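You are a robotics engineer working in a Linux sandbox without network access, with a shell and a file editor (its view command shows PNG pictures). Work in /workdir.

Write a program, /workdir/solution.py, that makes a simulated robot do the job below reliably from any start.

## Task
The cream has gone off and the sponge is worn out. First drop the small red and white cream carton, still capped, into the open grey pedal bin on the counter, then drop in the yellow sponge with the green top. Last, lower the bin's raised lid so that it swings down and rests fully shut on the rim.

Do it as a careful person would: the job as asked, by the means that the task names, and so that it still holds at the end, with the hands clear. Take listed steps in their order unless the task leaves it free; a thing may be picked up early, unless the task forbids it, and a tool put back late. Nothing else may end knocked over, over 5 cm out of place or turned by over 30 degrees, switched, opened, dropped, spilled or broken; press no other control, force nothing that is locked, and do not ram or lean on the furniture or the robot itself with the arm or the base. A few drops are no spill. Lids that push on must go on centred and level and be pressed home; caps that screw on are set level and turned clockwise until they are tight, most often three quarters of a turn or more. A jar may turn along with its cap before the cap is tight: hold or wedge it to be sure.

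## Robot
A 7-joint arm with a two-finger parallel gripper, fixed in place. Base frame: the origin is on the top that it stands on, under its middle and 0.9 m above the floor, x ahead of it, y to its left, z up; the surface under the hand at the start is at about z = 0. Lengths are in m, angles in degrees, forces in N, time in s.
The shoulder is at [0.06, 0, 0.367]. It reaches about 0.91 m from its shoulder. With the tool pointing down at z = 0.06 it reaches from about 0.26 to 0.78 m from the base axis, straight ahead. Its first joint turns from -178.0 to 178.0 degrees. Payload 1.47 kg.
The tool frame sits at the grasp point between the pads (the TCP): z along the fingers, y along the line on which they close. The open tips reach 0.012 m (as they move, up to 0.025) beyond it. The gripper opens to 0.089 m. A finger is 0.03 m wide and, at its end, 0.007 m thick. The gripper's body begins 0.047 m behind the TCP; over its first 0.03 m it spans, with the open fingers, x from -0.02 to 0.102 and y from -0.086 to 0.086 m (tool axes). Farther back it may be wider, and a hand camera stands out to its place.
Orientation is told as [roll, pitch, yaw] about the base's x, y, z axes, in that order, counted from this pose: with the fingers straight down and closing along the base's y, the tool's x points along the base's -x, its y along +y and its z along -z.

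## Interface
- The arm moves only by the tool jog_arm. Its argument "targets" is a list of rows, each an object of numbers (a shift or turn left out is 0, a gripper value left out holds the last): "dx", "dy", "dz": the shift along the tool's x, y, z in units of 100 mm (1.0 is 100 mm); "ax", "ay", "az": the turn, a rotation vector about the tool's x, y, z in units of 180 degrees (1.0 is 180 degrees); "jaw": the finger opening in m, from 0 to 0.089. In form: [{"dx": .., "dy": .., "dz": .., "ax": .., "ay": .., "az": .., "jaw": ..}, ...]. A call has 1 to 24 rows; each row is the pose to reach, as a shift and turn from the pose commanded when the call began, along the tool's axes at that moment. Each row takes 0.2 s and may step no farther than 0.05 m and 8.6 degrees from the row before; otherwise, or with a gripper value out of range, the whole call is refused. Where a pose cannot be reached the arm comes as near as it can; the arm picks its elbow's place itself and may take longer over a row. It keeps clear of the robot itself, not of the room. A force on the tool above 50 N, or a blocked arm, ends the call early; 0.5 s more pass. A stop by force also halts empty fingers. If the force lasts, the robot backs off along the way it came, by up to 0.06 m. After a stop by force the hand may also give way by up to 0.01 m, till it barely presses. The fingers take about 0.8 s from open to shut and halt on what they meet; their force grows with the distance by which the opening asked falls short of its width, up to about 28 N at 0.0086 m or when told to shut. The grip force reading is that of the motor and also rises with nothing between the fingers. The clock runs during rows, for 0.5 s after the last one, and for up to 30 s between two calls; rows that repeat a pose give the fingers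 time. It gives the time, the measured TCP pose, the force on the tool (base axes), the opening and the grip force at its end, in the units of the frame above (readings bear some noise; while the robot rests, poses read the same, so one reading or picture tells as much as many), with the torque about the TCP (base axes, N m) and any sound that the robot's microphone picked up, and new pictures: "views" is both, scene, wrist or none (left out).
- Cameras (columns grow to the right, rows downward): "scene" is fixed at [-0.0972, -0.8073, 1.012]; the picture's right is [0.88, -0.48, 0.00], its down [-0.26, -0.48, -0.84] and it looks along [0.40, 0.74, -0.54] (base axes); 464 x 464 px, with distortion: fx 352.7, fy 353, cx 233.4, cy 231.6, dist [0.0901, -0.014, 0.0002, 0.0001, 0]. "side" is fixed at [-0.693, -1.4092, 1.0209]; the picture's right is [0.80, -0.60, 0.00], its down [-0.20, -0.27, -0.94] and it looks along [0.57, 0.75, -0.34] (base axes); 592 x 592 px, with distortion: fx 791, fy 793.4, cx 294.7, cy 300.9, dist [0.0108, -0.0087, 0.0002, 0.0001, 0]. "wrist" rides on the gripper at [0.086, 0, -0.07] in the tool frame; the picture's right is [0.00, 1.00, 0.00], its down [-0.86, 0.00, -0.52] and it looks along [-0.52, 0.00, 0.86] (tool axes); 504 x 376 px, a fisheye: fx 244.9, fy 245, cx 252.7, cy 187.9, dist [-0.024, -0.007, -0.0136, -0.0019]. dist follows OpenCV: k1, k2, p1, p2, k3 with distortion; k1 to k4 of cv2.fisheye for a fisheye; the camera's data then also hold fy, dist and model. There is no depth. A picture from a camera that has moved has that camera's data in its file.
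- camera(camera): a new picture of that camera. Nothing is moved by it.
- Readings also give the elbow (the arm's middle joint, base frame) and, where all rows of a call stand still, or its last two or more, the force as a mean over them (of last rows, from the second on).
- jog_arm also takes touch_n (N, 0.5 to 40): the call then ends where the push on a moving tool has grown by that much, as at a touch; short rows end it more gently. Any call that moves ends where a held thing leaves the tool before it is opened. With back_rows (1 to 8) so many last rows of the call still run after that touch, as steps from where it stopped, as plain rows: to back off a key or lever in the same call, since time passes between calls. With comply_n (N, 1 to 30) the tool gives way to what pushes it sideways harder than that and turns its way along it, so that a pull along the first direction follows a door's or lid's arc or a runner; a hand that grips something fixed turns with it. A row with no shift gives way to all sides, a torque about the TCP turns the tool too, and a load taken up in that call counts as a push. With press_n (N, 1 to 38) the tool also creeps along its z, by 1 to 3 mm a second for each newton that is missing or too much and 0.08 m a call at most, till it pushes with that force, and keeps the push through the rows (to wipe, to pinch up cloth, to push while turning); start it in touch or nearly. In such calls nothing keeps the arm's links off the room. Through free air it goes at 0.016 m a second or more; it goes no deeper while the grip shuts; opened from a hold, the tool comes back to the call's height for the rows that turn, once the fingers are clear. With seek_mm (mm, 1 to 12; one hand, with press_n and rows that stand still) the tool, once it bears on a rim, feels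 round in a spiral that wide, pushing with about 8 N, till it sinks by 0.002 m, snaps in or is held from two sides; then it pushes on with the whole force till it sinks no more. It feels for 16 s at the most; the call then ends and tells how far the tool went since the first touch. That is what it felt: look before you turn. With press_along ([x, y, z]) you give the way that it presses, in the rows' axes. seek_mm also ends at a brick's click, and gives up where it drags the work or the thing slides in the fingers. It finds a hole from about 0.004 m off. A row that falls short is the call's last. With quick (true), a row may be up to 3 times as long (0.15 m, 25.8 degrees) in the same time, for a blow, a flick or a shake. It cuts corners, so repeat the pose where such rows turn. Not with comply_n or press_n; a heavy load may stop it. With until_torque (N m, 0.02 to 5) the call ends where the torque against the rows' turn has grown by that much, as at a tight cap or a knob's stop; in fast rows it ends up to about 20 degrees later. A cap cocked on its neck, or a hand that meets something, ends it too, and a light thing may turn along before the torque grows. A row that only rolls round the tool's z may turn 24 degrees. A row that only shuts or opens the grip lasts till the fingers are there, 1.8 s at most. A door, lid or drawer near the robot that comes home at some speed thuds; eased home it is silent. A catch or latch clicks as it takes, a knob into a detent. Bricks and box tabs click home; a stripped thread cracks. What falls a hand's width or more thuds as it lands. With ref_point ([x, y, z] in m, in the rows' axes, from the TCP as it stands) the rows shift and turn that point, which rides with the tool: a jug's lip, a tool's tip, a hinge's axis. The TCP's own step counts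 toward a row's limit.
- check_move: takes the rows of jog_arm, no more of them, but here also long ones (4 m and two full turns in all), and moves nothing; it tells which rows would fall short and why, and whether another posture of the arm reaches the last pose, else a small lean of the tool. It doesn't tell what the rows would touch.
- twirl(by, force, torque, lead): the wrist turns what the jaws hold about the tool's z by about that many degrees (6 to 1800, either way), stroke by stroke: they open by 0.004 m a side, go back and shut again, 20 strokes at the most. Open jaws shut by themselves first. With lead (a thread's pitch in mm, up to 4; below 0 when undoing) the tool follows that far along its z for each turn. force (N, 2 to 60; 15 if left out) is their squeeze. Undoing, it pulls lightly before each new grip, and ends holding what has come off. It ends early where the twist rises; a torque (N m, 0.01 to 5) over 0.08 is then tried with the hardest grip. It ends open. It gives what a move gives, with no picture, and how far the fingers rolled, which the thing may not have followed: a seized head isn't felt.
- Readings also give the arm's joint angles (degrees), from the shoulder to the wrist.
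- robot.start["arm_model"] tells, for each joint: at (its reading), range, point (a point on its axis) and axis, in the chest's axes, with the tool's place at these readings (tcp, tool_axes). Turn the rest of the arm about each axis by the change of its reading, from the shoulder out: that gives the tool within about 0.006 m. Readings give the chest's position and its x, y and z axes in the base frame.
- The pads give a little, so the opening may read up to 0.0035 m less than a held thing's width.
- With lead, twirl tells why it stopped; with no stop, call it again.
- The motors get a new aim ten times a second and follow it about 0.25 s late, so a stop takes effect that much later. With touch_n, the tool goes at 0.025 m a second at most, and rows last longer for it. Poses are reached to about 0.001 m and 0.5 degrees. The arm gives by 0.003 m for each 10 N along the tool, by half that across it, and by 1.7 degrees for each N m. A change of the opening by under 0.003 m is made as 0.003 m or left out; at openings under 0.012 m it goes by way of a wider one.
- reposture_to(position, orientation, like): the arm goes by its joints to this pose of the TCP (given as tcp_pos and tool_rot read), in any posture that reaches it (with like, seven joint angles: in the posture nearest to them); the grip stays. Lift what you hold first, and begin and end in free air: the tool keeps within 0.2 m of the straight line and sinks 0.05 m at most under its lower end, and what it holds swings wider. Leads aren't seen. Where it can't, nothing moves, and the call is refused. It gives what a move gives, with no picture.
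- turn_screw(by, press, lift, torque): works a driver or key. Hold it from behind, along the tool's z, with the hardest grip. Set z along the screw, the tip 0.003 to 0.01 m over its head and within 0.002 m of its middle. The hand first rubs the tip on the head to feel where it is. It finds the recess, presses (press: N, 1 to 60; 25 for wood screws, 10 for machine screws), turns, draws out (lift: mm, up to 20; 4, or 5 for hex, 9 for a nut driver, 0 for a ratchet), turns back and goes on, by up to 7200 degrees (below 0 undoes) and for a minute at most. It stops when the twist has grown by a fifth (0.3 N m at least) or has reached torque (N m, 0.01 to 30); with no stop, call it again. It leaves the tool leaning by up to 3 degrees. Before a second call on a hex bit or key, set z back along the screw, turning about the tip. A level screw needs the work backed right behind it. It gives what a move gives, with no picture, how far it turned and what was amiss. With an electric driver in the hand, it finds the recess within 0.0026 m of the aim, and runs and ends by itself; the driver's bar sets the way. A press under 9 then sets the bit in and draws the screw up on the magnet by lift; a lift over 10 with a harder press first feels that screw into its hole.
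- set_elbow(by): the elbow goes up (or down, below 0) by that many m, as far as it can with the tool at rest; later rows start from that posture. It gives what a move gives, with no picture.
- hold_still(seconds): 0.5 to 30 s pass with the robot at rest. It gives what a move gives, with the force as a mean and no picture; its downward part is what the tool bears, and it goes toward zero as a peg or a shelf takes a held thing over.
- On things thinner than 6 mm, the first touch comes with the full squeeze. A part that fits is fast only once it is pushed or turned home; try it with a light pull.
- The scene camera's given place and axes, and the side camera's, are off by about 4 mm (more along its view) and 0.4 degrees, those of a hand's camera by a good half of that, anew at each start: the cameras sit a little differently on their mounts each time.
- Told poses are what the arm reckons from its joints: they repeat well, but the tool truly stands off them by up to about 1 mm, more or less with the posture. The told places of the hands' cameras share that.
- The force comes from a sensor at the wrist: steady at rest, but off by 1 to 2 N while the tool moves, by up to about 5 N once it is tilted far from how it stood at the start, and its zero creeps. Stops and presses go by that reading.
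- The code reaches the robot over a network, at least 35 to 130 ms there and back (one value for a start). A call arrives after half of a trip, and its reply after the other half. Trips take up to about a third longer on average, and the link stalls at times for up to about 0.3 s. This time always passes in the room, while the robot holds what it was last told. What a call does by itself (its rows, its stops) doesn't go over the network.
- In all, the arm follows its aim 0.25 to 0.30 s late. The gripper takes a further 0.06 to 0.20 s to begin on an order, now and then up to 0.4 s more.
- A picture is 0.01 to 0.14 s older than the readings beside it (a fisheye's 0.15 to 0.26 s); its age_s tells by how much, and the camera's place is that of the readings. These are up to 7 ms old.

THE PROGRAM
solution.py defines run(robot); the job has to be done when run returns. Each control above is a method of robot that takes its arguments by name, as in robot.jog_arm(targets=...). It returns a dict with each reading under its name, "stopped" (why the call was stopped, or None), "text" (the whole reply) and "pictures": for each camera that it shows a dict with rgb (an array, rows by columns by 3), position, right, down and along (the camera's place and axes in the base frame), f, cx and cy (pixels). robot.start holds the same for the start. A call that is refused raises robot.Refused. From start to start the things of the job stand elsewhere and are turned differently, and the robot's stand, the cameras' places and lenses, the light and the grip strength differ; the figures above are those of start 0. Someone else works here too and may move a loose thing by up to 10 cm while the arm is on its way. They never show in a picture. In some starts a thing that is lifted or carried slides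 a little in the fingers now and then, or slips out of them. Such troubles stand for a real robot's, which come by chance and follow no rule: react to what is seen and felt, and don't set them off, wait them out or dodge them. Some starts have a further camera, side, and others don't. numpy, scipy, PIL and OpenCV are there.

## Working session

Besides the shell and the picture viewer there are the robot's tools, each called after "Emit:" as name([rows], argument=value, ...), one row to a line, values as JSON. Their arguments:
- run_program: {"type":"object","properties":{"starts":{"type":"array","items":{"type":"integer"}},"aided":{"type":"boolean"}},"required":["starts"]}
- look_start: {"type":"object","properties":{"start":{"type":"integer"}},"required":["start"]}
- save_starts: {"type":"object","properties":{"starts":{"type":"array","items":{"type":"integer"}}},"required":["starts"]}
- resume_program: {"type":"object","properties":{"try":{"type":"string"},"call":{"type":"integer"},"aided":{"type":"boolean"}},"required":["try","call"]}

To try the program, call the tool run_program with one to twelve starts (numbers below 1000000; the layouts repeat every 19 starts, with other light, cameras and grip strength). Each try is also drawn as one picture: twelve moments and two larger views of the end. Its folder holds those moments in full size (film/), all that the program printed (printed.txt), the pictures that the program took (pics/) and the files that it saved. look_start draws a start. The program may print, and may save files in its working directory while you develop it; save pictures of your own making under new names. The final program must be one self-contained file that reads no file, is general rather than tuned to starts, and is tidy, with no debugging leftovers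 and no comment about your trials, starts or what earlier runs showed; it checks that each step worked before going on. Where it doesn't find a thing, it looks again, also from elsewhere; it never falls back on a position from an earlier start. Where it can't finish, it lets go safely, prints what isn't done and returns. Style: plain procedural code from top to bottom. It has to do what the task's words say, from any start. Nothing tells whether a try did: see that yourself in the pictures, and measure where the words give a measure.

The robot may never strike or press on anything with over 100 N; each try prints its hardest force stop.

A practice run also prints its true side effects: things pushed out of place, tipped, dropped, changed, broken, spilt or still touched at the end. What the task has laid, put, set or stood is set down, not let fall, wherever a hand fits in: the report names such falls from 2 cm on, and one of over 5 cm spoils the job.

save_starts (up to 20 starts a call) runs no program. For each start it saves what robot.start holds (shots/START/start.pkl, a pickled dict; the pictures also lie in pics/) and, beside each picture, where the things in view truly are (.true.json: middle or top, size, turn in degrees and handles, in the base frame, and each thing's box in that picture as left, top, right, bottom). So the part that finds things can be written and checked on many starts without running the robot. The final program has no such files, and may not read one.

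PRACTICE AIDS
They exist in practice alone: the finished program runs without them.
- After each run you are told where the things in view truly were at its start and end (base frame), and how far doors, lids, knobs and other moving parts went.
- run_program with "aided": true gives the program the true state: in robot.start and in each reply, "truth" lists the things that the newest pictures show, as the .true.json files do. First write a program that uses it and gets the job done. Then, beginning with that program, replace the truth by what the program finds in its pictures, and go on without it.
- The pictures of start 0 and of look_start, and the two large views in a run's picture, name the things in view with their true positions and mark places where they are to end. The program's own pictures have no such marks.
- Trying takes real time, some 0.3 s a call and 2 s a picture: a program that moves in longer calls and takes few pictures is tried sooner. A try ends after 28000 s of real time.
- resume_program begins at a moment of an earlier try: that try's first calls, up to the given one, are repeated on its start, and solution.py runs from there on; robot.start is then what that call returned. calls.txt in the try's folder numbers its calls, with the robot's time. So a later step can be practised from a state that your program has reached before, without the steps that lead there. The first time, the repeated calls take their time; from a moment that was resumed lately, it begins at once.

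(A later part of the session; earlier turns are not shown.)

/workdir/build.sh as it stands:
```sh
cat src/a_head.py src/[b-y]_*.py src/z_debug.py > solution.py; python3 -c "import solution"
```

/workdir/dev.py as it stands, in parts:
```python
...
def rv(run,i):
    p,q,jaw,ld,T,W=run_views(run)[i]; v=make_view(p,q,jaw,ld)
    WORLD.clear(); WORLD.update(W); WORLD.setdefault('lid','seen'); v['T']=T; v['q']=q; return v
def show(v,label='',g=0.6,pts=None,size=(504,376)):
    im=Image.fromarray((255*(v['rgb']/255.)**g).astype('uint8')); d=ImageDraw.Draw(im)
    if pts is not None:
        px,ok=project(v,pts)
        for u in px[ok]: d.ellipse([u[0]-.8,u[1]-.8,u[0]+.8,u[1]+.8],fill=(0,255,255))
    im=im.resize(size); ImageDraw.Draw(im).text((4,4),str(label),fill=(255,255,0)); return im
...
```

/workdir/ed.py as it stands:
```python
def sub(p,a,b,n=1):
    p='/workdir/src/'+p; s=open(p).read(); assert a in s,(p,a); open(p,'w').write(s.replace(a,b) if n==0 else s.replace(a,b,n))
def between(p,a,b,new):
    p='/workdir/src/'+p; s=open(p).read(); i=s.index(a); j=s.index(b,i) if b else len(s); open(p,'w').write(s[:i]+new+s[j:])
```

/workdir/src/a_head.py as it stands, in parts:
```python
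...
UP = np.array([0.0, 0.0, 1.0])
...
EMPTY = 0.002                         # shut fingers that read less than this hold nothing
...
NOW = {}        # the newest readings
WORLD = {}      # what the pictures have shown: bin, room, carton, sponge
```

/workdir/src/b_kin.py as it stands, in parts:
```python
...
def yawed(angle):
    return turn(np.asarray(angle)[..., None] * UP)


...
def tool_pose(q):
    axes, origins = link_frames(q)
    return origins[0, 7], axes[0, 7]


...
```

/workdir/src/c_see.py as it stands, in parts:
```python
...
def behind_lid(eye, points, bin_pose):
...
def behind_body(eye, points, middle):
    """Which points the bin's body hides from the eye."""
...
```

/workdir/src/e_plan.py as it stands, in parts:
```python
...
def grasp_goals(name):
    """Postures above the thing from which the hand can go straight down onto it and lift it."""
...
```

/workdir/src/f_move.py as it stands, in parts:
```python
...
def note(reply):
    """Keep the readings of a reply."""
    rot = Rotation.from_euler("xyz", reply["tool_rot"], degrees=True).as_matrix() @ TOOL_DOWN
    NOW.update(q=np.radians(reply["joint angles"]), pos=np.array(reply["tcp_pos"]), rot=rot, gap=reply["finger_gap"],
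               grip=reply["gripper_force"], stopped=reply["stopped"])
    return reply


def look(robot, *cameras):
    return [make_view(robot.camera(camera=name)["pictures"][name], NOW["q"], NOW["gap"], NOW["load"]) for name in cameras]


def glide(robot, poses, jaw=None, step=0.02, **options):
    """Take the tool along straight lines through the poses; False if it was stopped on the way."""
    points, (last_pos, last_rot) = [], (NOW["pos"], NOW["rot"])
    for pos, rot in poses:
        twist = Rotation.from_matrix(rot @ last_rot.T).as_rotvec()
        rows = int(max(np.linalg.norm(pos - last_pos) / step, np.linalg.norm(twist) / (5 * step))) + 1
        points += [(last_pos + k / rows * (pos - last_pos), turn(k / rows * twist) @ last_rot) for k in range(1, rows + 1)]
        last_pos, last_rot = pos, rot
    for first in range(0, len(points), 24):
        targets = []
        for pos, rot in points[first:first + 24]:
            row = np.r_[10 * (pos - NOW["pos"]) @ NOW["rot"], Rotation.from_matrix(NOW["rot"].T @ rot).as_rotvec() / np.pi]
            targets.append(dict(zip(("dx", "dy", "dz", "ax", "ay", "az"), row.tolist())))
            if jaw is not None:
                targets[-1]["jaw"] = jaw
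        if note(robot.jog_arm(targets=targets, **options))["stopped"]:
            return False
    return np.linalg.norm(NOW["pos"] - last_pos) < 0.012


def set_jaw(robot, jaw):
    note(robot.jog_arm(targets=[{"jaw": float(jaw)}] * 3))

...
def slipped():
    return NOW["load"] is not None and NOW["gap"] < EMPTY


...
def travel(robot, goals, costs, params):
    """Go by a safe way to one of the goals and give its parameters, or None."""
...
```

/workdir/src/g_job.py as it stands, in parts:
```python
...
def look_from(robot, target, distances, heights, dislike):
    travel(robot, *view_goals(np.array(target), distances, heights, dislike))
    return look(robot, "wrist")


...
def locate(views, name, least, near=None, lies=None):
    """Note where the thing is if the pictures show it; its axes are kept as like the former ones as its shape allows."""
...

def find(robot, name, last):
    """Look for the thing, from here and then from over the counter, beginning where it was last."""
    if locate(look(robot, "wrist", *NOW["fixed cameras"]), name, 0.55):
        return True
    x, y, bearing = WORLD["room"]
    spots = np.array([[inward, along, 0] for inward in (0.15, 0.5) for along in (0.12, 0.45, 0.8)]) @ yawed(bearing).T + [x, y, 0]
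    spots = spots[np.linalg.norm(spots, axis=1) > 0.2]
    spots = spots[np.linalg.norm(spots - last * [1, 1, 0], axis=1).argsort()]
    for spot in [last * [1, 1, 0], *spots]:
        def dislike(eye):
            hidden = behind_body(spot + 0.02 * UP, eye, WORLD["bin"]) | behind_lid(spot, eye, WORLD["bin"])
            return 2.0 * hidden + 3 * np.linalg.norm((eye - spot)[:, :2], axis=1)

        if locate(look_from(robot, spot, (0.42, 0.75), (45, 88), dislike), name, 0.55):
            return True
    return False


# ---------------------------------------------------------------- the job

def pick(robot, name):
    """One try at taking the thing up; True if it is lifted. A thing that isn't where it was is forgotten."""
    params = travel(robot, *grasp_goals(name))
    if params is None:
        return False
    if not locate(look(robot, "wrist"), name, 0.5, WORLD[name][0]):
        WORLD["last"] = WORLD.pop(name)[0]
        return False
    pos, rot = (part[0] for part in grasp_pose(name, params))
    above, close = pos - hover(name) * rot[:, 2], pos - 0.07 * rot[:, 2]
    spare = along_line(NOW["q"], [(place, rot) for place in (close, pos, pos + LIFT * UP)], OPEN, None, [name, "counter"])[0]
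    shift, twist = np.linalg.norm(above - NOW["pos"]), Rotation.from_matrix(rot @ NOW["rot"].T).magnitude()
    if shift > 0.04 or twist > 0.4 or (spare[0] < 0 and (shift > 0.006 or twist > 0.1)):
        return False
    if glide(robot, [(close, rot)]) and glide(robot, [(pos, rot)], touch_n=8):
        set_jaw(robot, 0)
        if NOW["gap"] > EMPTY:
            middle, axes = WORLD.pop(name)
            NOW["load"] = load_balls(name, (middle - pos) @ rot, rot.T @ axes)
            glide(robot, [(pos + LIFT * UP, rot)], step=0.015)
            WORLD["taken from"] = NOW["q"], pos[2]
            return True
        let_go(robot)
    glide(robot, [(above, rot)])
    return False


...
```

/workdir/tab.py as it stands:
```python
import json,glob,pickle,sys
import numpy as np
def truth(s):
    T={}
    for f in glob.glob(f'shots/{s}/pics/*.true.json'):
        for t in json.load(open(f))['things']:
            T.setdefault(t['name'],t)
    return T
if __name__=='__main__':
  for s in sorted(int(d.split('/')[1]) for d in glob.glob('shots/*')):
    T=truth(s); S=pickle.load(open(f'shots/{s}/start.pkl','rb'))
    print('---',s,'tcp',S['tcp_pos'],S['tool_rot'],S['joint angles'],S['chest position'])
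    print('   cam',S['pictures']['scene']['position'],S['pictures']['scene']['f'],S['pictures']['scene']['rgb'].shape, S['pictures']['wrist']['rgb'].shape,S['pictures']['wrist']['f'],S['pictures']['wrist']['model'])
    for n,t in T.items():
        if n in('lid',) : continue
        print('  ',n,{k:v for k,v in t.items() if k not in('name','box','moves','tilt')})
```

View /workdir/runs/009_start9/film.png

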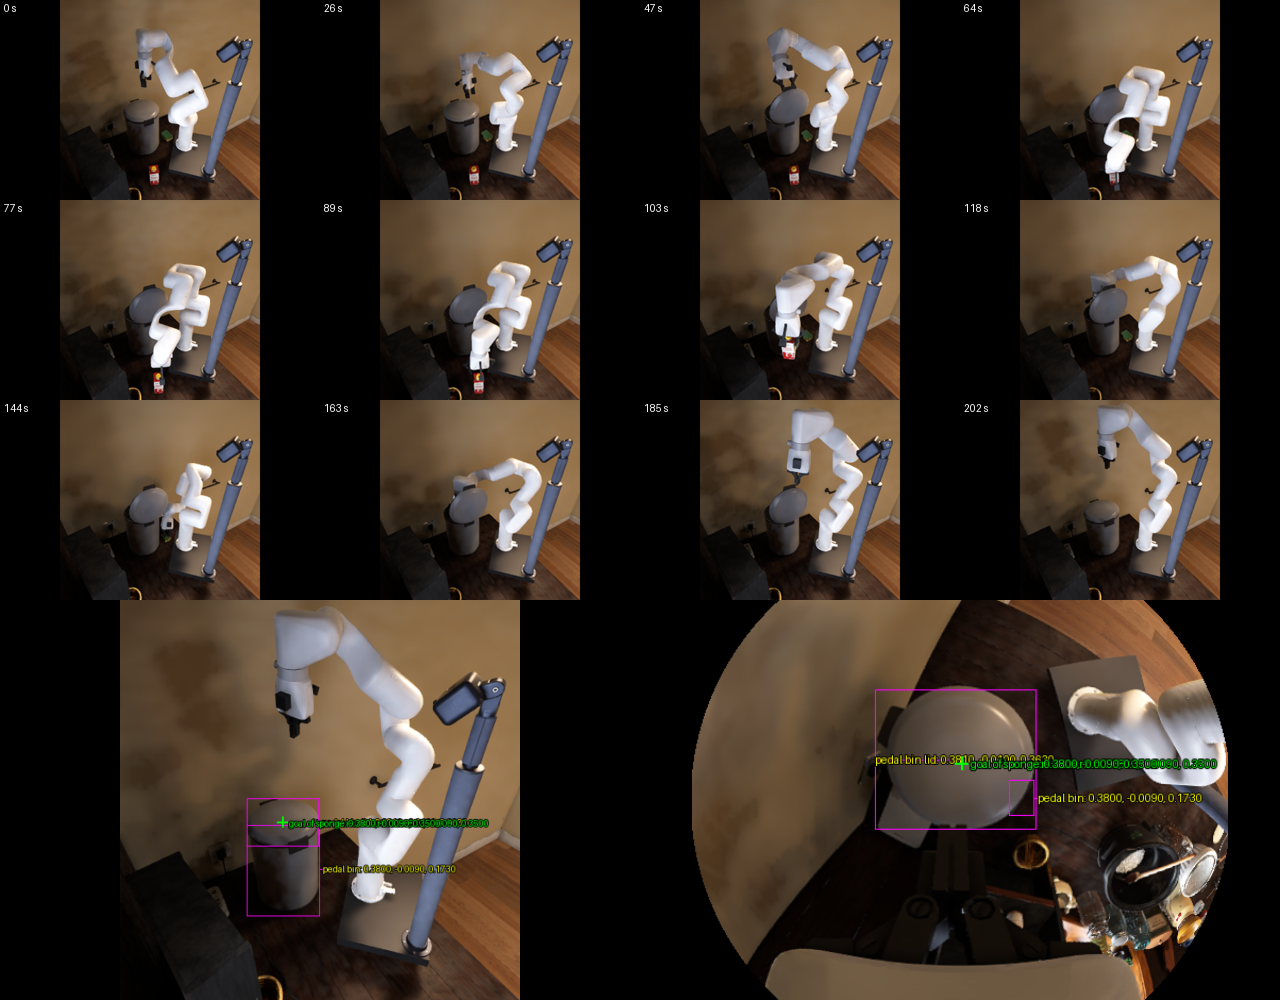

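```bash
cd /workdir && cat > /tmp/e1.py <<'EOF'
import sys; sys.path.insert(0,'/workdir')
from ed import *
sub('f_move.py','''    return NOW["load"] is not None and NOW["gap"] < EMPTY''',
'''    return NOW["load"] is not None and (NOW["gap"] < EMPTY or "left the tool" in (NOW["stopped"] or ""))''')
sub('f_move.py','''        if note(robot.jog_arm(targets=targets, **options))["stopped"]:
            return False
''','''        try:
            note(robot.jog_arm(targets=targets, **options))
        except robot.Refused:
            return False
        if NOW["stopped"]:
            return False
''')
between('g_job.py','def find(robot','# ---------------------------------------------------------------- the job','''def look_over(robot, place):
    """A picture of a spot on the counter from above, past the bin."""
    spot = place * [1, 1, 0]

    def dislike(eye):
        hidden = behind_body(spot + 0.02 * UP, eye, WORLD["bin"]) | behind_lid(spot, eye, WORLD["bin"])
        return 2.0 * hidden + 3 * np.linalg.norm((eye - spot)[:, :2], axis=1)

    return look_from(robot, spot, (0.42, 0.75), (45, 88), dislike)


def find(robot, name, last):
    """Look for the thing, from here and then from over the counter, beginning where it was last."""
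    if locate(look(robot, "wrist", *NOW["fixed cameras"]), name, 0.55):
        return True
    x, y, bearing = WORLD["room"]
    spots = np.array([[inward, along, 0] for inward in (0.15, 0.5) for along in (0.12, 0.45, 0.8)])
    spots = spots @ yawed(bearing).T + [x, y, 0]
    spots = spots[np.linalg.norm(spots, axis=1) > 0.2]
    spots = spots[np.linalg.norm((spots - last)[:, :2], axis=1).argsort()]
    return any(locate(look_over(robot, spot), name, 0.55) for spot in [last, *spots])


''')
sub('g_job.py','''    params = travel(robot, *grasp_goals(name))
    if params is None:
        return False
    if not locate(look(robot, "wrist"), name, 0.5, WORLD[name][0]):
        WORLD["last"] = WORLD.pop(name)[0]
        return False
''','''    params, place = travel(robot, *grasp_goals(name)), WORLD[name][0]
    if not locate(look_over(robot, place) if params is None else look(robot, "wrist"), name, 0.35, place):
        WORLD["last"] = WORLD.pop(name)[0]
        return False
    if params is None:
        return False
''')
EOF
python3 /tmp/e1.py && sh build.sh
```

```text
(no output)
```

Emit:
run_program(starts=[22,41,44,47,38,39,40,43,45,46,48,49], aided=true)

```text
start 22: the program ran to its end; ended at 118 s after 52 calls; force stops 0; side effects: none; picture: runs/010_start22/film.png
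truly, at the start (base frame, m): heavy cream carton middle [0.147, -0.205, 0.067], turned 153.0 degrees; pedal bin middle [0.198, -0.588, 0.173], turned 12.0 degrees; sponge middle [0.023, -0.212, 0.016]; pedal bin lid middle [0.167, -0.443, 0.474], turned to 94.0 degrees (shut 0.0, open 94.0); lid middle [0.6, -0.246, 0.357], turned -82.0 degrees; cinnamon jar middle [0.6, -0.246, 0.312], turned -82.0 degrees; lid middle [0.612, -0.305, 0.357], turned -82.0 degrees
truly, at the end (base frame, m): heavy cream carton middle [0.174, -0.643, 0.091], turned 78.0 degrees; pedal bin middle [0.198, -0.588, 0.173], turned 12.0 degrees; sponge middle [0.19, -0.539, 0.054]; pedal bin lid middle [0.198, -0.589, 0.363], turned to -0.0 degrees (shut 0.0, open 94.0)
truly, parts that move: pedal bin lid turns from 0 (shut) to 94 (open) degrees: 94 at the start, -0 to 94 on the way, -0 at the end; dial turns from 0 (shut) to 355 (open) degrees: 0 at the start, 0 to 0 on the way, 0 at the end; slow cooker dial turns from 0 (shut) to 180 (open) degrees: 0 at the start, 0 to 0 on the way, 0 at the end; pedal turns from 0 (shut) to 6 (open) degrees: -0 at the start, -0 to -0 on the way, -0 at the end
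The carton and the sponge are in the bin and its lid is shut.

start 41: the program ran to its end; ended at 120 s after 52 calls; force stops 0; side effects: none; picture: runs/010_start41/film.png
truly, at the start (base frame, m): heavy cream carton middle [0.147, -0.205, 0.067], turned 153.0 degrees; pedal bin middle [0.198, -0.588, 0.173], turned 12.0 degrees; sponge middle [0.023, -0.212, 0.016]; pedal bin lid middle [0.167, -0.443, 0.474], turned to 94.0 degrees (shut 0.0, open 94.0); cinnamon jar middle [0.6, -0.246, 0.312], turned -82.0 degrees
truly, at the end (base frame, m): heavy cream carton middle [0.181, -0.609, 0.091], turned 66.0 degrees; pedal bin middle [0.198, -0.588, 0.173], turned 12.0 degrees; sponge middle [0.2, -0.525, 0.04]; pedal bin lid middle [0.198, -0.589, 0.363], turned to -0.0 degrees (shut 0.0, open 94.0)
truly, parts that move: pedal bin lid turns from 0 (shut) to 94 (open) degrees: 94 at the start, -0 to 94 on the way, -0 at the end; dial turns from 0 (shut) to 355 (open) degrees: 0 at the start, 0 to 0 on the way, 0 at the end; slow cooker dial turns from 0 (shut) to 180 (open) degrees: 0 at the start, 0 to 0 on the way, 0 at the end; pedal turns from 0 (shut) to 6 (open) degrees: -0 at the start, -0 to -0 on the way, -0 at the end
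The carton and the sponge are in the bin and its lid is shut.

start 44: the program ran to its end; ended at 132 s after 55 calls; force stops 0; side effects: none; picture: runs/010_start44/film.png
truly, at the start (base frame, m): heavy cream carton middle [0.247, -0.213, 0.067], turned -148.0 degrees; pedal bin middle [0.25, -0.5, 0.173], turned 90.0 degrees; sponge middle [0.067, -0.586, 0.016]; pedal bin lid middle [0.102, -0.5, 0.474], turned to 94.0 degrees (shut 0.0, open 94.0); lid middle [0.6, -0.196, 0.357], turned -82.0 degrees; cinnamon jar middle [0.6, -0.196, 0.312], turned -82.0 degrees
truly, at the end (base frame, m): heavy cream carton middle [0.203, -0.536, 0.09], turned 30.0 degrees; pedal bin middle [0.25, -0.5, 0.173], turned 90.0 degrees; sponge middle [0.3, -0.555, 0.057]; pedal bin lid middle [0.251, -0.5, 0.363], turned to -0.0 degrees (shut 0.0, open 94.0)
truly, parts that move: pedal bin lid turns from 0 (shut) to 94 (open) degrees: 94 at the start, -0 to 94 on the way, -0 at the end; dial turns from 0 (shut) to 355 (open) degrees: 0 at the start, 0 to 0 on the way, 0 at the end; pedal turns from 0 (shut) to 6 (open) degrees: -0 at the start, -0 to -0 on the way, -0 at the end; slow cooker dial turns from 0 (shut) to 180 (open) degrees: 0 at the start, 0 to 0 on the way, 0 at the end
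The carton and the sponge are in the bin and its lid is shut.

start 47: the program ran to its end; ended at 189 s after 76 calls; force stops 0; side effects: none; picture: runs/010_start47/film.png
truly, at the start (base frame, m): heavy cream carton middle [0.223, 0.252, 0.067], turned -158.0 degrees; pedal bin middle [0.382, -0.013, 0.173], turned 43.0 degrees; sponge middle [0.216, -0.128, 0.016]; pedal bin lid middle [0.382, -0.013, 0.363], turned to -0.0 degrees (shut 0.0, open 94.0)
truly, at the end (base frame, m): heavy cream carton middle [0.329, 0.009, 0.088], turned 158.0 degrees; pedal bin middle [0.382, -0.01, 0.173], turned 44.0 degrees; sponge middle [0.443, 0.013, 0.081]; pedal bin lid middle [0.383, -0.011, 0.363], turned to -0.0 degrees (shut 0.0, open 94.0)
truly, parts that move: pedal bin lid turns from 0 (shut) to 94 (open) degrees: -0 at the start, -0 to 94 on the way, -0 at the end; pedal turns from 0 (shut) to 6 (open) degrees: -0 at the start, -0 to -0 on the way, -0 at the end; kitchen scale tare button slides from 0 (shut) to 2 (open) mm: -0 at the start, -0 to -0 on the way, -0 at the end; dial turns from 0 (shut) to 355 (open) degrees: 0 at the start, 0 to 0 on the way, 0 at the end
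The carton and the sponge are in the bin and its lid is shut.

start 38: the program ran to its end; ended at 129 s after 52 calls; force stops 0; side effects: none; picture: runs/010_start38/film.png
truly, at the start (base frame, m): heavy cream carton middle [0.382, 0.088, 0.067], turned -10.0 degrees; pedal bin middle [0.471, -0.15, 0.173], turned 59.0 degrees; sponge middle [0.151, -0.247, 0.016]; pedal bin lid middle [0.344, -0.074, 0.474], turned to 94.0 degrees (shut 0.0, open 94.0); lid middle [0.528, 0.321, 0.357], turned -37.0 degrees; cinnamon jar middle [0.528, 0.321, 0.312], turned -37.0 degrees; nutmeg jar middle [0.578, 0.288, 0.312], turned -37.0 degrees
truly, at the end (base frame, m): heavy cream carton middle [0.444, -0.097, 0.09], turned 31.0 degrees; pedal bin middle [0.471, -0.15, 0.173], turned 59.0 degrees; sponge middle [0.446, -0.196, 0.072]; pedal bin lid middle [0.472, -0.15, 0.363], turned to -0.0 degrees (shut 0.0, open 94.0)
truly, parts that move: pedal bin lid turns from 0 (shut) to 94 (open) degrees: 94 at the start, -0 to 94 on the way, -0 at the end; dial turns from 0 (shut) to 355 (open) degrees: 0 at the start, 0 to 0 on the way, 0 at the end; pedal turns from 0 (shut) to 6 (open) degrees: -0 at the start, -0 to -0 on the way, -0 at the end; dish cupboard drawer slides from 0 (shut) to 465 (open) mm: -0 at the start, -0 to -0 on the way, -0 at the end
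The carton and the sponge are in the bin and its lid is shut.

start 39: the program ran to its end; ended at 136 s after 58 calls; force stops 0; side effects: none; picture: runs/010_start39/film.png
truly, at the start (base frame, m): heavy cream carton middle [0.15, -0.182, 0.067], turned 168.0 degrees; pedal bin middle [0.266, -0.522, 0.173], turned 90.0 degrees; sponge middle [0.029, -0.59, 0.016]; pedal bin lid middle [0.118, -0.521, 0.474], turned to 94.0 degrees (shut 0.0, open 94.0); lid middle [0.6, -0.246, 0.357], turned -82.0 degrees; cinnamon jar middle [0.6, -0.246, 0.312], turned -82.0 degrees
truly, at the end (base frame, m): heavy cream carton middle [0.303, -0.57, 0.09], turned -146.0 degrees; pedal bin middle [0.266, -0.522, 0.173], turned 90.0 degrees; sponge middle [0.27, -0.464, 0.058]; pedal bin lid middle [0.267, -0.522, 0.363], turned to -0.0 degrees (shut 0.0, open 94.0); lid middle [0.612, -0.305, 0.357], turned -82.0 degrees; lid middle [0.6, -0.246, 0.357], turned -82.0 degrees; dial middle [0.626, -0.374, 0.31], turned to 0.0 degrees (shut 0.0, open 355.0); nutmeg jar middle [0.612, -0.305, 0.312], turned -82.0 degrees; cinnamon jar middle [0.6, -0.246, 0.312], turned -82.0 degrees; kitchen timer middle [0.626, -0.374, 0.279], turned -80.0 degrees; black spice shelf middle [0.611, -0.287, 0.23], turned -78.0 degrees
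truly, parts that move: pedal bin lid turns from 0 (shut) to 94 (open) degrees: 94 at the start, -0 to 94 on the way, -0 at the end; dial turns from 0 (shut) to 355 (open) degrees: 0 at the start, 0 to 0 on the way, 0 at the end; pedal turns from 0 (shut) to 6 (open) degrees: -0 at the start, -0 to -0 on the way, -0 at the end; slow cooker dial turns from 0 (shut) to 180 (open) degrees: 0 at the start, 0 to 0 on the way, 0 at the end; kitchen scale tare button slides from 0 (shut) to 2 (open) mm: -0 at the start, -0 to -0 on the way, -0 at the end
The carton and the sponge are in the bin and its lid is shut.

start 40: the program ran to its end; ended at 152 s after 65 calls; force stops 0; side effects: none; picture: runs/010_start40/film.png
truly, at the start (base frame, m): heavy cream carton middle [0.248, 0.314, 0.067], turned -162.0 degrees; pedal bin middle [0.478, 0.219, 0.173], turned 89.0 degrees; sponge middle [0.362, -0.033, 0.016]; pedal bin lid middle [0.33, 0.222, 0.474], turned to 94.0 degrees (shut 0.0, open 94.0)
truly, at the end (base frame, m): heavy cream carton middle [0.445, 0.27, 0.091], turned 123.0 degrees; pedal bin middle [0.478, 0.219, 0.173], turned 89.0 degrees; sponge middle [0.454, 0.173, 0.057]; pedal bin lid middle [0.479, 0.219, 0.363], turned to -0.0 degrees (shut 0.0, open 94.0)
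truly, parts that move: pedal bin lid turns from 0 (shut) to 94 (open) degrees: 94 at the start, -0 to 94 on the way, -0 at the end; dial turns from 0 (shut) to 355 (open) degrees: 0 at the start, 0 to 0 on the way, 0 at the end; pedal turns from 0 (shut) to 6 (open) degrees: -0 at the start, -0 to -0 on the way, -0 at the end
The carton and the sponge are in the bin and its lid is shut.

start 43: the program ran to its end; ended at 125 s after 55 calls; force stops 0; side effects: none; picture: runs/010_start43/film.png
truly, at the start (base frame, m): heavy cream carton middle [0.032, 0.339, 0.067], turned -2.0 degrees; pedal bin middle [0.335, 0.668, 0.173], turned -134.0 degrees; sponge middle [0.303, 0.167, 0.016]; pedal bin lid middle [0.442, 0.565, 0.474], turned to 94.0 degrees (shut 0.0, open 94.0)
truly, at the end (base frame, m): heavy cream carton middle [0.303, 0.7, 0.052], turned -98.0 degrees; pedal bin middle [0.335, 0.668, 0.173], turned -134.0 degrees; sponge middle [0.352, 0.606, 0.04]; pedal bin lid middle [0.334, 0.668, 0.363], turned to -0.0 degrees (shut 0.0, open 94.0)
truly, parts that move: pedal bin lid turns from 0 (shut) to 94 (open) degrees: 94 at the start, -0 to 94 on the way, -0 at the end; slow cooker dial turns from 0 (shut) to 180 (open) degrees: 0 at the start, 0 to 0 on the way, 0 at the end; dish cupboard drawer slides from 0 (shut) to 465 (open) mm: -0 at the start, -0 to -0 on the way, -0 at the end; pedal turns from 0 (shut) to 6 (open) degrees: -0 at the start, -0 to -0 on the way, -0 at the end; dial turns from 0 (shut) to 355 (open) degrees: 0 at the start, 0 to 0 on the way, 0 at the end
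The carton and the sponge are in the bin and its lid is shut.

start 45: the program ran to its end; ended at 123 s after 50 calls; force stops 0; side effects: none; picture: runs/010_start45/film.png
truly, at the start (base frame, m): heavy cream carton middle [0.067, 0.255, 0.067], turned -122.0 degrees; pedal bin middle [0.26, 0.559, 0.173], turned 44.0 degrees; sponge middle [0.308, 0.184, 0.016]; pedal bin lid middle [0.157, 0.665, 0.474], turned to 94.0 degrees (shut 0.0, open 94.0)
truly, at the end (base frame, m): heavy cream carton middle [0.262, 0.616, 0.089], turned 168.0 degrees; pedal bin middle [0.26, 0.559, 0.173], turned 44.0 degrees; sponge middle [0.231, 0.495, 0.07]; pedal bin lid middle [0.261, 0.558, 0.363], turned to -0.0 degrees (shut 0.0, open 94.0)
truly, parts that move: pedal bin lid turns from 0 (shut) to 94 (open) degrees: 94 at the start, -0 to 94 on the way, -0 at the end; pedal turns from 0 (shut) to 6 (open) degrees: -0 at the start, -0 to -0 on the way, -0 at the end; dish cupboard drawer slides from 0 (shut) to 465 (open) mm: -0 at the start, -0 to -0 on the way, -0 at the end; slow cooker dial turns from 0 (shut) to 180 (open) degrees: 0 at the start, 0 to 0 on the way, 0 at the end; kitchen scale tare button slides from 0 (shut) to 2 (open) mm: -0 at the start, -0 to -0 on the way, -0 at the end; dial turns from 0 (shut) to 355 (open) degrees: 0 at the start, 0 to 0 on the way, 0 at the end
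The carton and the sponge are in the bin and its lid is shut.

start 46: the program ran to its end; ended at 153 s after 66 calls; force stops 0; side effects: none; picture: runs/010_start46/film.png
truly, at the start (base frame, m): heavy cream carton middle [0.431, 0.062, 0.067], turned 83.0 degrees; pedal bin middle [0.542, -0.191, 0.173], turned -50.0 degrees; sponge middle [0.317, -0.252, 0.016]; pedal bin lid middle [0.655, -0.096, 0.474], turned to 94.0 degrees (shut 0.0, open 94.0); lid middle [0.563, 0.285, 0.357], turned -37.0 degrees; lid middle [0.613, 0.252, 0.357], turned -37.0 degrees; cinnamon jar middle [0.563, 0.285, 0.312], turned -37.0 degrees
truly, at the end (base frame, m): heavy cream carton middle [0.595, -0.199, 0.087], turned -12.0 degrees; pedal bin middle [0.542, -0.191, 0.173], turned -50.0 degrees; sponge middle [0.505, -0.129, 0.072]; pedal bin lid middle [0.541, -0.192, 0.363], turned to -0.0 degrees (shut 0.0, open 94.0)
truly, parts that move: pedal bin lid turns from 0 (shut) to 94 (open) degrees: 94 at the start, -0 to 94 on the way, -0 at the end; dial turns from 0 (shut) to 355 (open) degrees: 0 at the start, 0 to 0 on the way, 0 at the end; pedal turns from 0 (shut) to 6 (open) degrees: -0 at the start, -0 to -0 on the way, -0 at the end
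The carton and the sponge are in the bin and its lid is shut.

start 48: the program ran to its end; ended at 118 s after 51 calls; force stops 0; side effects: none; picture: runs/010_start48/film.png
truly, at the start (base frame, m): heavy cream carton middle [0.351, -0.301, 0.067], turned -3.0 degrees; pedal bin middle [0.218, -0.61, 0.173], turned -100.0 degrees; sponge middle [0.002, -0.522, 0.016]; pedal bin lid middle [0.364, -0.635, 0.474], turned to 94.0 degrees (shut 0.0, open 94.0); lid middle [0.6, -0.246, 0.357], turned -82.0 degrees; cinnamon jar middle [0.6, -0.246, 0.312], turned -82.0 degrees; lid middle [0.612, -0.305, 0.357], turned -82.0 degrees
truly, at the end (base frame, m): heavy cream carton middle [0.209, -0.628, 0.091], turned 41.0 degrees; pedal bin middle [0.218, -0.61, 0.173], turned -100.0 degrees; sponge middle [0.278, -0.586, 0.057]; pedal bin lid middle [0.217, -0.61, 0.363], turned to -0.0 degrees (shut 0.0, open 94.0); lid middle [0.612, -0.305, 0.357], turned -82.0 degrees
truly, parts that move: pedal bin lid turns from 0 (shut) to 94 (open) degrees: 94 at the start, -0 to 94 on the way, -0 at the end; dial turns from 0 (shut) to 355 (open) degrees: 0 at the start, 0 to 0 on the way, 0 at the end; pedal turns from 0 (shut) to 6 (open) degrees: -0 at the start, -0 to -0 on the way, -0 at the end; dish cupboard drawer slides from 0 (shut) to 465 (open) mm: -0 at the start, -0 to -0 on the way, -0 at the end; kitchen scale tare button slides from 0 (shut) to 2 (open) mm: -0 at the start, -0 to -0 on the way, -0 at the end
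The carton and the sponge are in the bin and its lid is shut.

start 49: the program ran to its end; ended at 132 s after 57 calls; force stops 0; side effects: none; picture: runs/010_start49/film.png
truly, at the start (base frame, m): heavy cream carton middle [0.088, 0.506, 0.067], turned 137.0 degrees; pedal bin middle [0.398, 0.622, 0.173], turned -135.0 degrees; sponge middle [0.429, 0.374, 0.016]; pedal bin lid middle [0.502, 0.516, 0.474], turned to 94.0 degrees (shut 0.0, open 94.0)
truly, at the end (base frame, m): heavy cream carton middle [0.388, 0.664, 0.052], turned -87.0 degrees; pedal bin middle [0.398, 0.622, 0.173], turned -135.0 degrees; sponge middle [0.45, 0.632, 0.072]; pedal bin lid middle [0.397, 0.622, 0.363], turned to -0.0 degrees (shut 0.0, open 94.0)
truly, parts that move: pedal bin lid turns from 0 (shut) to 94 (open) degrees: 94 at the start, -0 to 94 on the way, -0 at the end; pedal turns from 0 (shut) to 6 (open) degrees: -0 at the start, -0 to -0 on the way, -0 at the end; kitchen scale tare button slides from 0 (shut) to 2 (open) mm: -0 at the start, -0 to -0 on the way, -0 at the end
The carton and the sponge are in the bin and its lid is shut.
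```

```bash
cd /workdir; cp solution.py sol_010.py; grep -H "SWIVEL\|DRIFT\|REFUSED\|stopped\|Traceback" runs/010_start*/log.txt | cut -c9-260; echo; for d in runs/010_start*; do echo $d $(grep -o "cl -0.[0-9]*" $d/log.txt | tr '\n' ' ') '| gaps' $(grep -o "gap 0.0[0-7][0-9]*" $d/log.txt | grep -v "0.0000" | cut -c5-9 | uniq | tr '\n' ' ') '| Fmax' $(grep -o "F \[[^]]*\]" $d/log.txt | tr -d 'F[]' | awk '{m=sqrt($1*$1+$2*$2+$3*$3); if(m>x)x=m} END{print x}'); done; grep -h "# carton\|# sponge" runs/010_start*/log.txt | grep " 0.35 err" | sed 's/\[[-0-9. ]*\] yaw \([-0-9]*\) up/y\1/g' | cut -c1-170
```

```text
_start38/log.txt:25 jog t68/172 [ 0.149 -0.248  0.03 ] F [0 0 0] gap 0.0888/0 rows 4 drift 31 DRIFT [ 16. -30. -97. 159. -58.  40.  30.] -> [  39.  -38. -126.  154.  -80.   34.   44.] cl 0.045 
_start38/log.txt:48 jog t124/410 [ 0.292 -0.054  0.61 ] F [0 0 0] gap 0.0000/23 rows 10 drift 33 DRIFT [  8.  13. -46.  56.  18. 125. -16.] -> [ 20. -37. -19.  98.  -5. 115.  14.] cl 0.032  heard: thud
_start39/log.txt:10 jog t32/92 [ 0.15  -0.188  0.164] F [ 0  0 -2] gap 0.0544/27 rows 5 drift 31 DRIFT [ 32.  43. -88. 164.  68.  60. -20.] -> [  46.   51. -111.  164.   54.   74.  -14.] cl 0.053 
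_start40/log.txt:12 jog t39/122 [0.253 0.31  0.164] F [0 0 0] gap 0.0195/2 rows 5 drift 3 cl 0.013 stopped in row 5: the held thing left the tool; the commanded pose is 
_start41/log.txt:9 jog t31/93 [ 0.154 -0.208  0.164] F [ 1  0 -2] gap 0.0545/27 rows 5 drift 29 DRIFT [ 33. -24. -99. 159. -50.  49.   7.] -> [  7. -35. -68. 159. -45.  67.   5.] cl 0.058 
_start44/log.txt:9 jog t30/89 [ 0.247 -0.214  0.164] F [ 0  0 -2] gap 0.0545/28 rows 5 drift 30 DRIFT [  7.   2. -54. 166.  -8.  14. -71.] -> [ -2. -24. -50. 163. -36.  39. -53.] cl 0.059 
_start46/log.txt:10 rep t35/112 [0.455 0.085 0.282] F [ 5 -2  9] gap 0.0020/3 dev 214 SWIVEL [ 65. -30. -50. 109. -19.  99. -66.] -> [ 76. -17. -61. 133. -17.  59. -63.] cl 0.063 the held thing left the tool; the commanded pose is now the measured o st
_start47/log.txt:15 jog t46/115 [0.369 0.001 0.581] F [0 0 0] gap 0.0499/0 rows 12 drift 0 cl 0.041 stopped in row 3: the held thing left the tool; the commanded pose is 

runs/010_start22 | gaps 0.054 0.025 0.008 0.005 | Fmax 13.1909
runs/010_start38 | gaps 0.054 0.023 0.022 | Fmax 12.0416
runs/010_start39 | gaps 0.054 0.022 0.021 | Fmax 7.14143
runs/010_start40 | gaps 0.054 0.019 0.054 0.022 0.021 0.006 0.005 | Fmax 10
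runs/010_start41 | gaps 0.054 0.021 0.008 0.006 | Fmax 12.2066
runs/010_start43 cl -0.010 | gaps 0.054 0.024 0.023 | Fmax 9.05539
runs/010_start44 | gaps 0.054 0.022 0.007 0.006 | Fmax 10.247
runs/010_start45 | gaps 0.055 0.054 0.023 0.022 | Fmax 10.0499
runs/010_start46 | gaps 0.054 0.002 0.054 0.024 0.023 0.024 0.022 | Fmax 10.4881
runs/010_start47 cl -0.019 cl -0.015 cl -0.003 cl -0.009 cl -0.002 cl -0.001 cl -0.000 | gaps 0.072 0.071 0.049 0.054 0.015 0.007 | Fmax 22.0454
runs/010_start48 | gaps 0.054 0.023 0.022 | Fmax 7.07107
runs/010_start49 cl -0.015 | gaps 0.054 0.023 0.022 | Fmax 7.07107
   # carton ['3.88 0.78 y63 [0. 0. 1.]', '3.25 0.64 y26 [0. 0. 1.]'] 0.35 err [-5.  1. -8.] yaw 153.0
   # sponge ['4.42 0.98 y8 [0. 0. 1.]', '4.42 0.98 y8 [0. 0. 1.]'] 0.35 err [-3. -2.  0.] yaw 
   # carton ['4.44 0.93 y-9 [0. 0. 1.]', '2.48 0.94 y-1 [0. 1. 0.]'] 0.35 err [-1. -7. -8.] yaw -10.0
   # sponge ['4.83 0.97 y123 [0. 0. 1.]', '4.10 0.82 y-34 [0. 0. 1.]'] 0.35 err [-3.  2.  0.] yaw 
   # carton ['3.65 0.75 y-11 [0. 0. 1.]', '1.74 0.67 y172 [0. 1. 0.]'] 0.35 err [ 2.  3. -8.] yaw 168.0
   # sponge ['5.35 1.00 y93 [0. 0. 1.]', '5.34 1.00 y98 [0. 0. 1.]'] 0.35 err [ 2. -6.  0.] yaw 
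   # carton ['4.90 0.97 y17 [0. 0. 1.]', '4.90 0.96 y18 [0. 0. 1.]'] 0.35 err [ 6.  0. -8.] yaw -162.0
   # carton ['4.59 0.95 y20 [0. 0. 1.]', '4.58 0.96 y19 [0. 0. 1.]'] 0.35 err [ 5. -0. -8.] yaw -162.0
   # sponge ['4.46 0.93 y141 [0. 0. 1.]', '4.46 0.93 y142 [0. 0. 1.]'] 0.35 err [-3.  4.  0.] yaw 
   # carton ['4.46 0.94 y64 [0. 0. 1.]', '4.45 0.95 y65 [0. 0. 1.]'] 0.35 err [-1.  2. -8.] yaw 153.0
   # sponge ['2.97 0.72 y8 [0. 0. 1.]', '2.97 0.72 y8 [0. 0. 1.]'] 0.35 err [-6. -2.  0.] yaw 
   # carton ['5.13 0.98 y-3 [0. 0. 1.]', '5.13 0.98 y-4 [0. 0. 1.]'] 0.35 err [ 4.  2. -8.] yaw -2.0
   # sponge ['5.17 0.99 y14 [0. 0. 1.]', '5.17 0.99 y13 [0. 0. 1.]'] 0.35 err [ 3. -1.  0.] yaw 
   # carton ['4.39 0.83 y32 [0. 0. 1.]', '4.38 0.84 y36 [0. 0. 1.]'] 0.35 err [ 1.  0. -8.] yaw -148.0
   # sponge ['5.28 1.00 y94 [0. 0. 1.]', '3.23 0.60 y3 [0. 0. 1.]'] 0.35 err [-2.  3.  0.] yaw 
   # carton ['5.03 0.94 y56 [0. 0. 1.]', '4.33 0.81 y26 [0. 0. 1.]'] 0.35 err [ 1.  5. -8.] yaw -122.0
   # sponge ['5.24 0.99 y19 [0. 0. 1.]', '5.24 0.99 y19 [0. 0. 1.]'] 0.35 err [ 4. -0.  0.] yaw 
   # carton ['4.41 0.83 y-7 [0. 0. 1.]', '4.41 0.83 y-6 [0. 0. 1.]'] 0.35 err [ 0.  1. -8.] yaw 83.0
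   # carton ['4.04 0.77 y-2 [0. 0. 1.]', '3.68 0.70 y72 [0. 0. 1.]'] 0.35 err [ 2.  2. -8.] yaw 88.0
   # sponge ['5.39 1.00 y137 [0. 0. 1.]', '5.39 1.00 y137 [0. 0. 1.]'] 0.35 err [ 4. -2.  0.] yaw 
   # carton ['4.70 0.96 y20 [0. 0. 1.]', '2.66 1.00 y21 [0. 1. 0.]'] 0.35 err [ 7. -5. -8.] yaw -158.0
   # sponge ['5.01 0.96 y139 [0. 0. 1.]', '5.00 0.96 y140 [0. 0. 1.]'] 0.35 err [-6. -2.  0.] yaw 
   # sponge ['4.43 0.91 y139 [0. 0. 1.]', '4.43 0.91 y139 [0. 0. 1.]'] 0.35 err [-6. -3.  0.] yaw 
   # carton ['5.08 0.97 y-3 [0. 0. 1.]', '4.46 0.86 y66 [0. 0. 1.]'] 0.35 err [ 5.  1. -8.] yaw -3.0
   # sponge ['4.87 0.98 y18 [0. 0. 1.]', '4.87 0.98 y19 [0. 0. 1.]'] 0.35 err [2. 2. 0.] yaw 
   # carton ['4.56 0.85 y49 [0. 0. 1.]', '4.52 0.84 y46 [0. 0. 1.]'] 0.35 err [-1.  2. -8.] yaw 137.0
   # sponge ['5.10 1.00 y56 [0. 0. 1.]', '5.09 1.00 y54 [0. 0. 1.]'] 0.35 err [2. 0. 0.] yaw 
```

```bash
cd /workdir && cat t5.py; for s in 22 40 41 44 47 38; do grep -n -A8 "# sponge.* 0.35 err" runs/010_start$s/log.txt | tail -8 | cut -c1-120 | grep "jog\|cam"; grep "cam wrist" runs/010_start$s/log.txt | tr '\n' ';'; echo; echo; done
```

```text
from dev import *
ims=[]
for run,idx in (('009_start25',(8,9)),('009_start9',(17,18)),('009_start28',(16,17)),('009_start22',(4,))):
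    for i in idx:
        v=rv(run,i); R=tool_pose(v['q'])[1]; ims.append(show(v,f'{run} {i} toolz-row {R[2].round(2)}',0.7))
for r in fit_thing([v],'carton',np.array([.145,-.209,.06]),(0,1)): print(np.round(r[:2],2),r[2],r[3][2].round())
m=colour_maps(v); ims.append(Image.fromarray(((m[...,:3]+1)*127).astype('uint8')))
W=Image.new('RGB',(504*4,376*2))
for k,im in enumerate(ims): W.paste(im,(504*(k//2),376*(k%2)))
W.resize((1612,602)).save('pics/m.png')
36-25 jog t59/156 [-0.017 -0.229  0.094] F [0 0 0] gap 0.0888/0 rows 2 drift 0 cl 0.025 
37-26 jog t62/164 [ 0.017 -0.224  0.032] F [0 0 0] gap 0.0888/0 rows 4 drift 3 cl 0.003 
38-27 jog t64/175 [ 0.016 -0.224  0.035] F [-1  2 13] gap 0.0257/20 rows 3 drift 0 cl 0.021 
39-28 jog t66/185 [ 0.018 -0.223  0.099] F [0 0 0] gap 0.0083/13 rows 5 drift 1 cl 0.043 
43-32 cam wrist pic 9 94.0
2 cam wrist pic 3 94.0;5 cam wrist pic 4 94.0;13 cam wrist pic 5 94.0;18 cam wrist pic 7 94.0;24 cam wrist pic 8 94.0;32 cam wrist pic 9 94.0;37 cam wrist pic 11 94.0;41 cam wrist pic 13 94.0;44 cam wrist pic 14 94.0;52 cam wrist pic 17 -0.0;

51-38 jog t90/233 [ 0.376 -0.041  0.099] F [0 0 0] gap 0.0888/0 rows 2 drift 7 cl 0.063 
52-39 jog t93/238 [ 0.362 -0.031  0.031] F [0 0 0] gap 0.0888/0 rows 4 drift 2 cl 0.043 
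53-40 jog t96/255 [ 0.363 -0.032  0.035] F [ 0  0 10] gap 0.0224/26 rows 3 drift 0 cl 0.044 
54-41 jog t98/267 [ 0.361 -0.03   0.097] F [0 0 0] gap 0.0211/23 rows 5 drift 2 cl 0.060 
57-44 cam wrist pic 13 94.0
58-45 cam scene pic 14 94.0
2 cam wrist pic 3 94.0;8 cam wrist pic 4 94.0;14 cam wrist pic 5 94.0;18 cam wrist pic 8 94.0;27 cam wrist pic 9 94.0;32 cam wrist pic 11 94.0;37 cam wrist pic 12 94.0;44 cam wrist pic 13 94.0;49 cam wrist pic 15 94.0;53 cam wrist pic 17 94.0;57 cam wrist pic 18 94.0;65 cam wrist pic 21 -0.0;

36-25 jog t59/167 [-0.033 -0.23   0.089] F [ 0  0 -2] gap 0.0887/0 rows 2 drift 0 cl 0.023 
37-26 jog t63/174 [ 0.009 -0.225  0.032] F [ 0  0 -2] gap 0.0887/0 rows 4 drift 1 cl 0.005 
38-27 jog t66/188 [ 0.008 -0.226  0.036] F [-2  1 12] gap 0.0212/26 rows 3 drift 0 cl 0.012 
39-28 jog t67/199 [ 0.009 -0.223  0.099] F [ 0  0 -2] gap 0.0084/16 rows 5 drift 1 cl 0.040 
43-32 cam wrist pic 9 94.0
2 cam wrist pic 3 94.0;5 cam wrist pic 4 94.0;13 cam wrist pic 5 94.0;18 cam wrist pic 7 94.0;24 cam wrist pic 8 94.0;32 cam wrist pic 9 94.0;37 cam wrist pic 11 94.0;41 cam wrist pic 13 94.0;44 cam wrist pic 14 94.0;52 cam wrist pic 17 -0.0;

37-26 jog t69/176 [ 0.054 -0.598  0.1  ] F [0 0 1] gap 0.0888/0 rows 2 drift 4 cl 0.011 
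38-27 jog t72/184 [ 0.056 -0.591  0.031] F [1 0 1] gap 0.0888/0 rows 4 drift 3 cl 0.006 
39-28 jog t76/199 [ 0.057 -0.593  0.036] F [ 2  1 10] gap 0.0228/24 rows 3 drift 1 cl 0.022 
40-29 jog t77/209 [ 0.055 -0.589  0.095] F [0 0 0] gap 0.0072/19 rows 5 drift 2 cl 0.017 
2 cam wrist pic 3 94.0;5 cam wrist pic 4 94.0;12 cam wrist pic 5 94.0;17 cam wrist pic 7 94.0;25 cam wrist pic 8 94.0;34 cam wrist pic 9 94.0;39 cam wrist pic 11 94.0;43 cam wrist pic 13 94.0;47 cam wrist pic 14 94.0;55 cam wrist pic 17 -0.0;

63-49 jog t120/259 [ 0.219 -0.151  0.099] F [0 0 0] gap 0.0889/0 rows 2 drift 0 cl -0.000 
64-50 jog t123/265 [ 0.207 -0.138  0.033] F [1 0 3] gap 0.0889/0 rows 4 drift 0 cl 0.001 
65-51 jog t126/279 [ 0.209 -0.14   0.038] F [ 1  1 22] gap 0.0151/24 rows 3 drift 0 cl 0.003 
66-52 jog t128/289 [ 0.204 -0.137  0.095] F [0 0 0] gap 0.0075/24 rows 5 drift 7 cl 0.017 
70-56 cam wrist pic 14 94.0
5 cam wrist pic 3 -0.0;9 cam wrist pic 4 -0.0;12 cam wrist pic 5 -0.0;17 cam wrist pic 6 94.0;21 cam wrist pic 7 94.0;26 cam wrist pic 8 94.0;34 cam wrist pic 9 94.0;39 cam wrist pic 11 94.0;45 cam wrist pic 12 94.0;48 cam wrist pic 13 94.0;56 cam wrist pic 14 94.0;61 cam wrist pic 16 94.0;65 cam wrist pic 18 94.0;68 cam wrist pic 19 94.0;76 cam wrist pic 22 -0.0;

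35-24 jog t64/168 [ 0.154 -0.253  0.1  ] F [0 0 0] gap 0.0888/0 rows 2 drift 0 cl 0.071 
36-25 jog t68/172 [ 0.149 -0.248  0.03 ] F [0 0 0] gap 0.0888/0 rows 4 drift 31 DRIFT [ 16. -30. -97. 159. -58.  40.  30
37-26 jog t70/186 [ 0.15  -0.248  0.033] F [ 0  1 12] gap 0.0236/25 rows 3 drift 0 cl 0.046 
38-27 jog t72/195 [ 0.148 -0.246  0.096] F [0 0 0] gap 0.0228/23 rows 5 drift 25 cl 0.068 
42-31 cam wrist pic 9 94.0
2 cam wrist pic 3 94.0;5 cam wrist pic 4 94.0;13 cam wrist pic 5 94.0;18 cam wrist pic 7 94.0;23 cam wrist pic 8 94.0;31 cam wrist pic 9 94.0;36 cam wrist pic 11 94.0;40 cam wrist pic 13 94.0;44 cam wrist pic 14 94.0;52 cam wrist pic 17 -0.0;
```

```bash
cd /workdir && cat > t5.py <<'EOF'
from dev import *
import ast
ims=[]
for run,idx in ast.literal_eval(sys.argv[1]):
    for i in idx:
        v=rv(run,i-1); R=tool_pose(v['q'])[1]; ims.append(show(v,f'{run} {i} toolz-row {R[2].round(2)}',0.7))
n=(len(ims)+1)//2
W=Image.new('RGB',(504*n,376*2))
for k,im in enumerate(ims): W.paste(im,(504*(k//2),376*(k%2)))
k=min(1,1700/W.width); W.resize((int(W.width*k),int(W.height*k))).save('pics/m.png')
EOF
OMP_NUM_THREADS=1 timeout 200 python3 t5.py "[('010_start22',(8,9)),('010_start40',(12,13)),('010_start44',(8,9)),('010_start38',(8,9))]"
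```

```text
(no output)
```

View /workdir/pics/m.png

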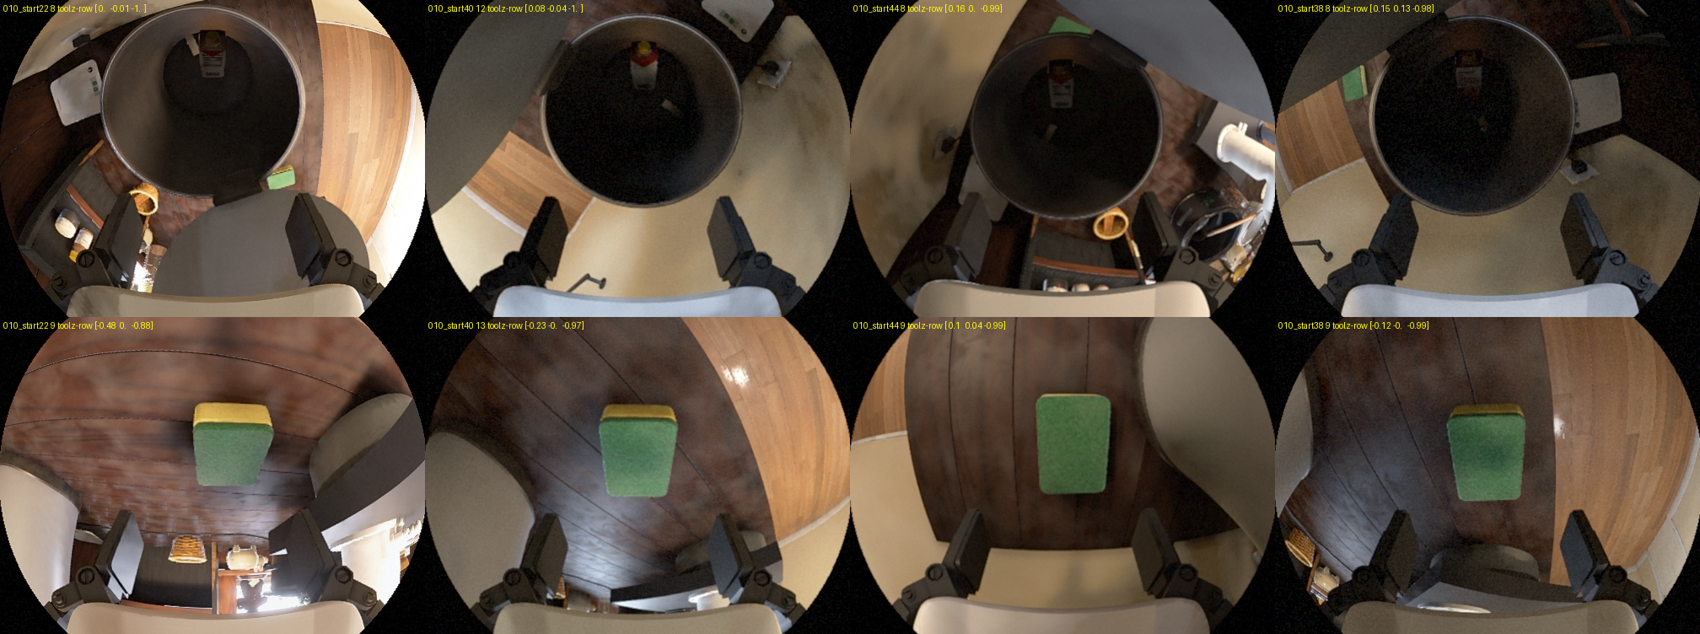

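```bash
cd /workdir && sed -i 's/rv(run,i-1)/rv(run,i)/' t5.py && OMP_NUM_THREADS=1 timeout 200 python3 t5.py "[('010_start22',(9,11)),('010_start40',(13,15)),('010_start44',(9,11)),('010_start38',(9,11))]"
```

```text
(no output)
```

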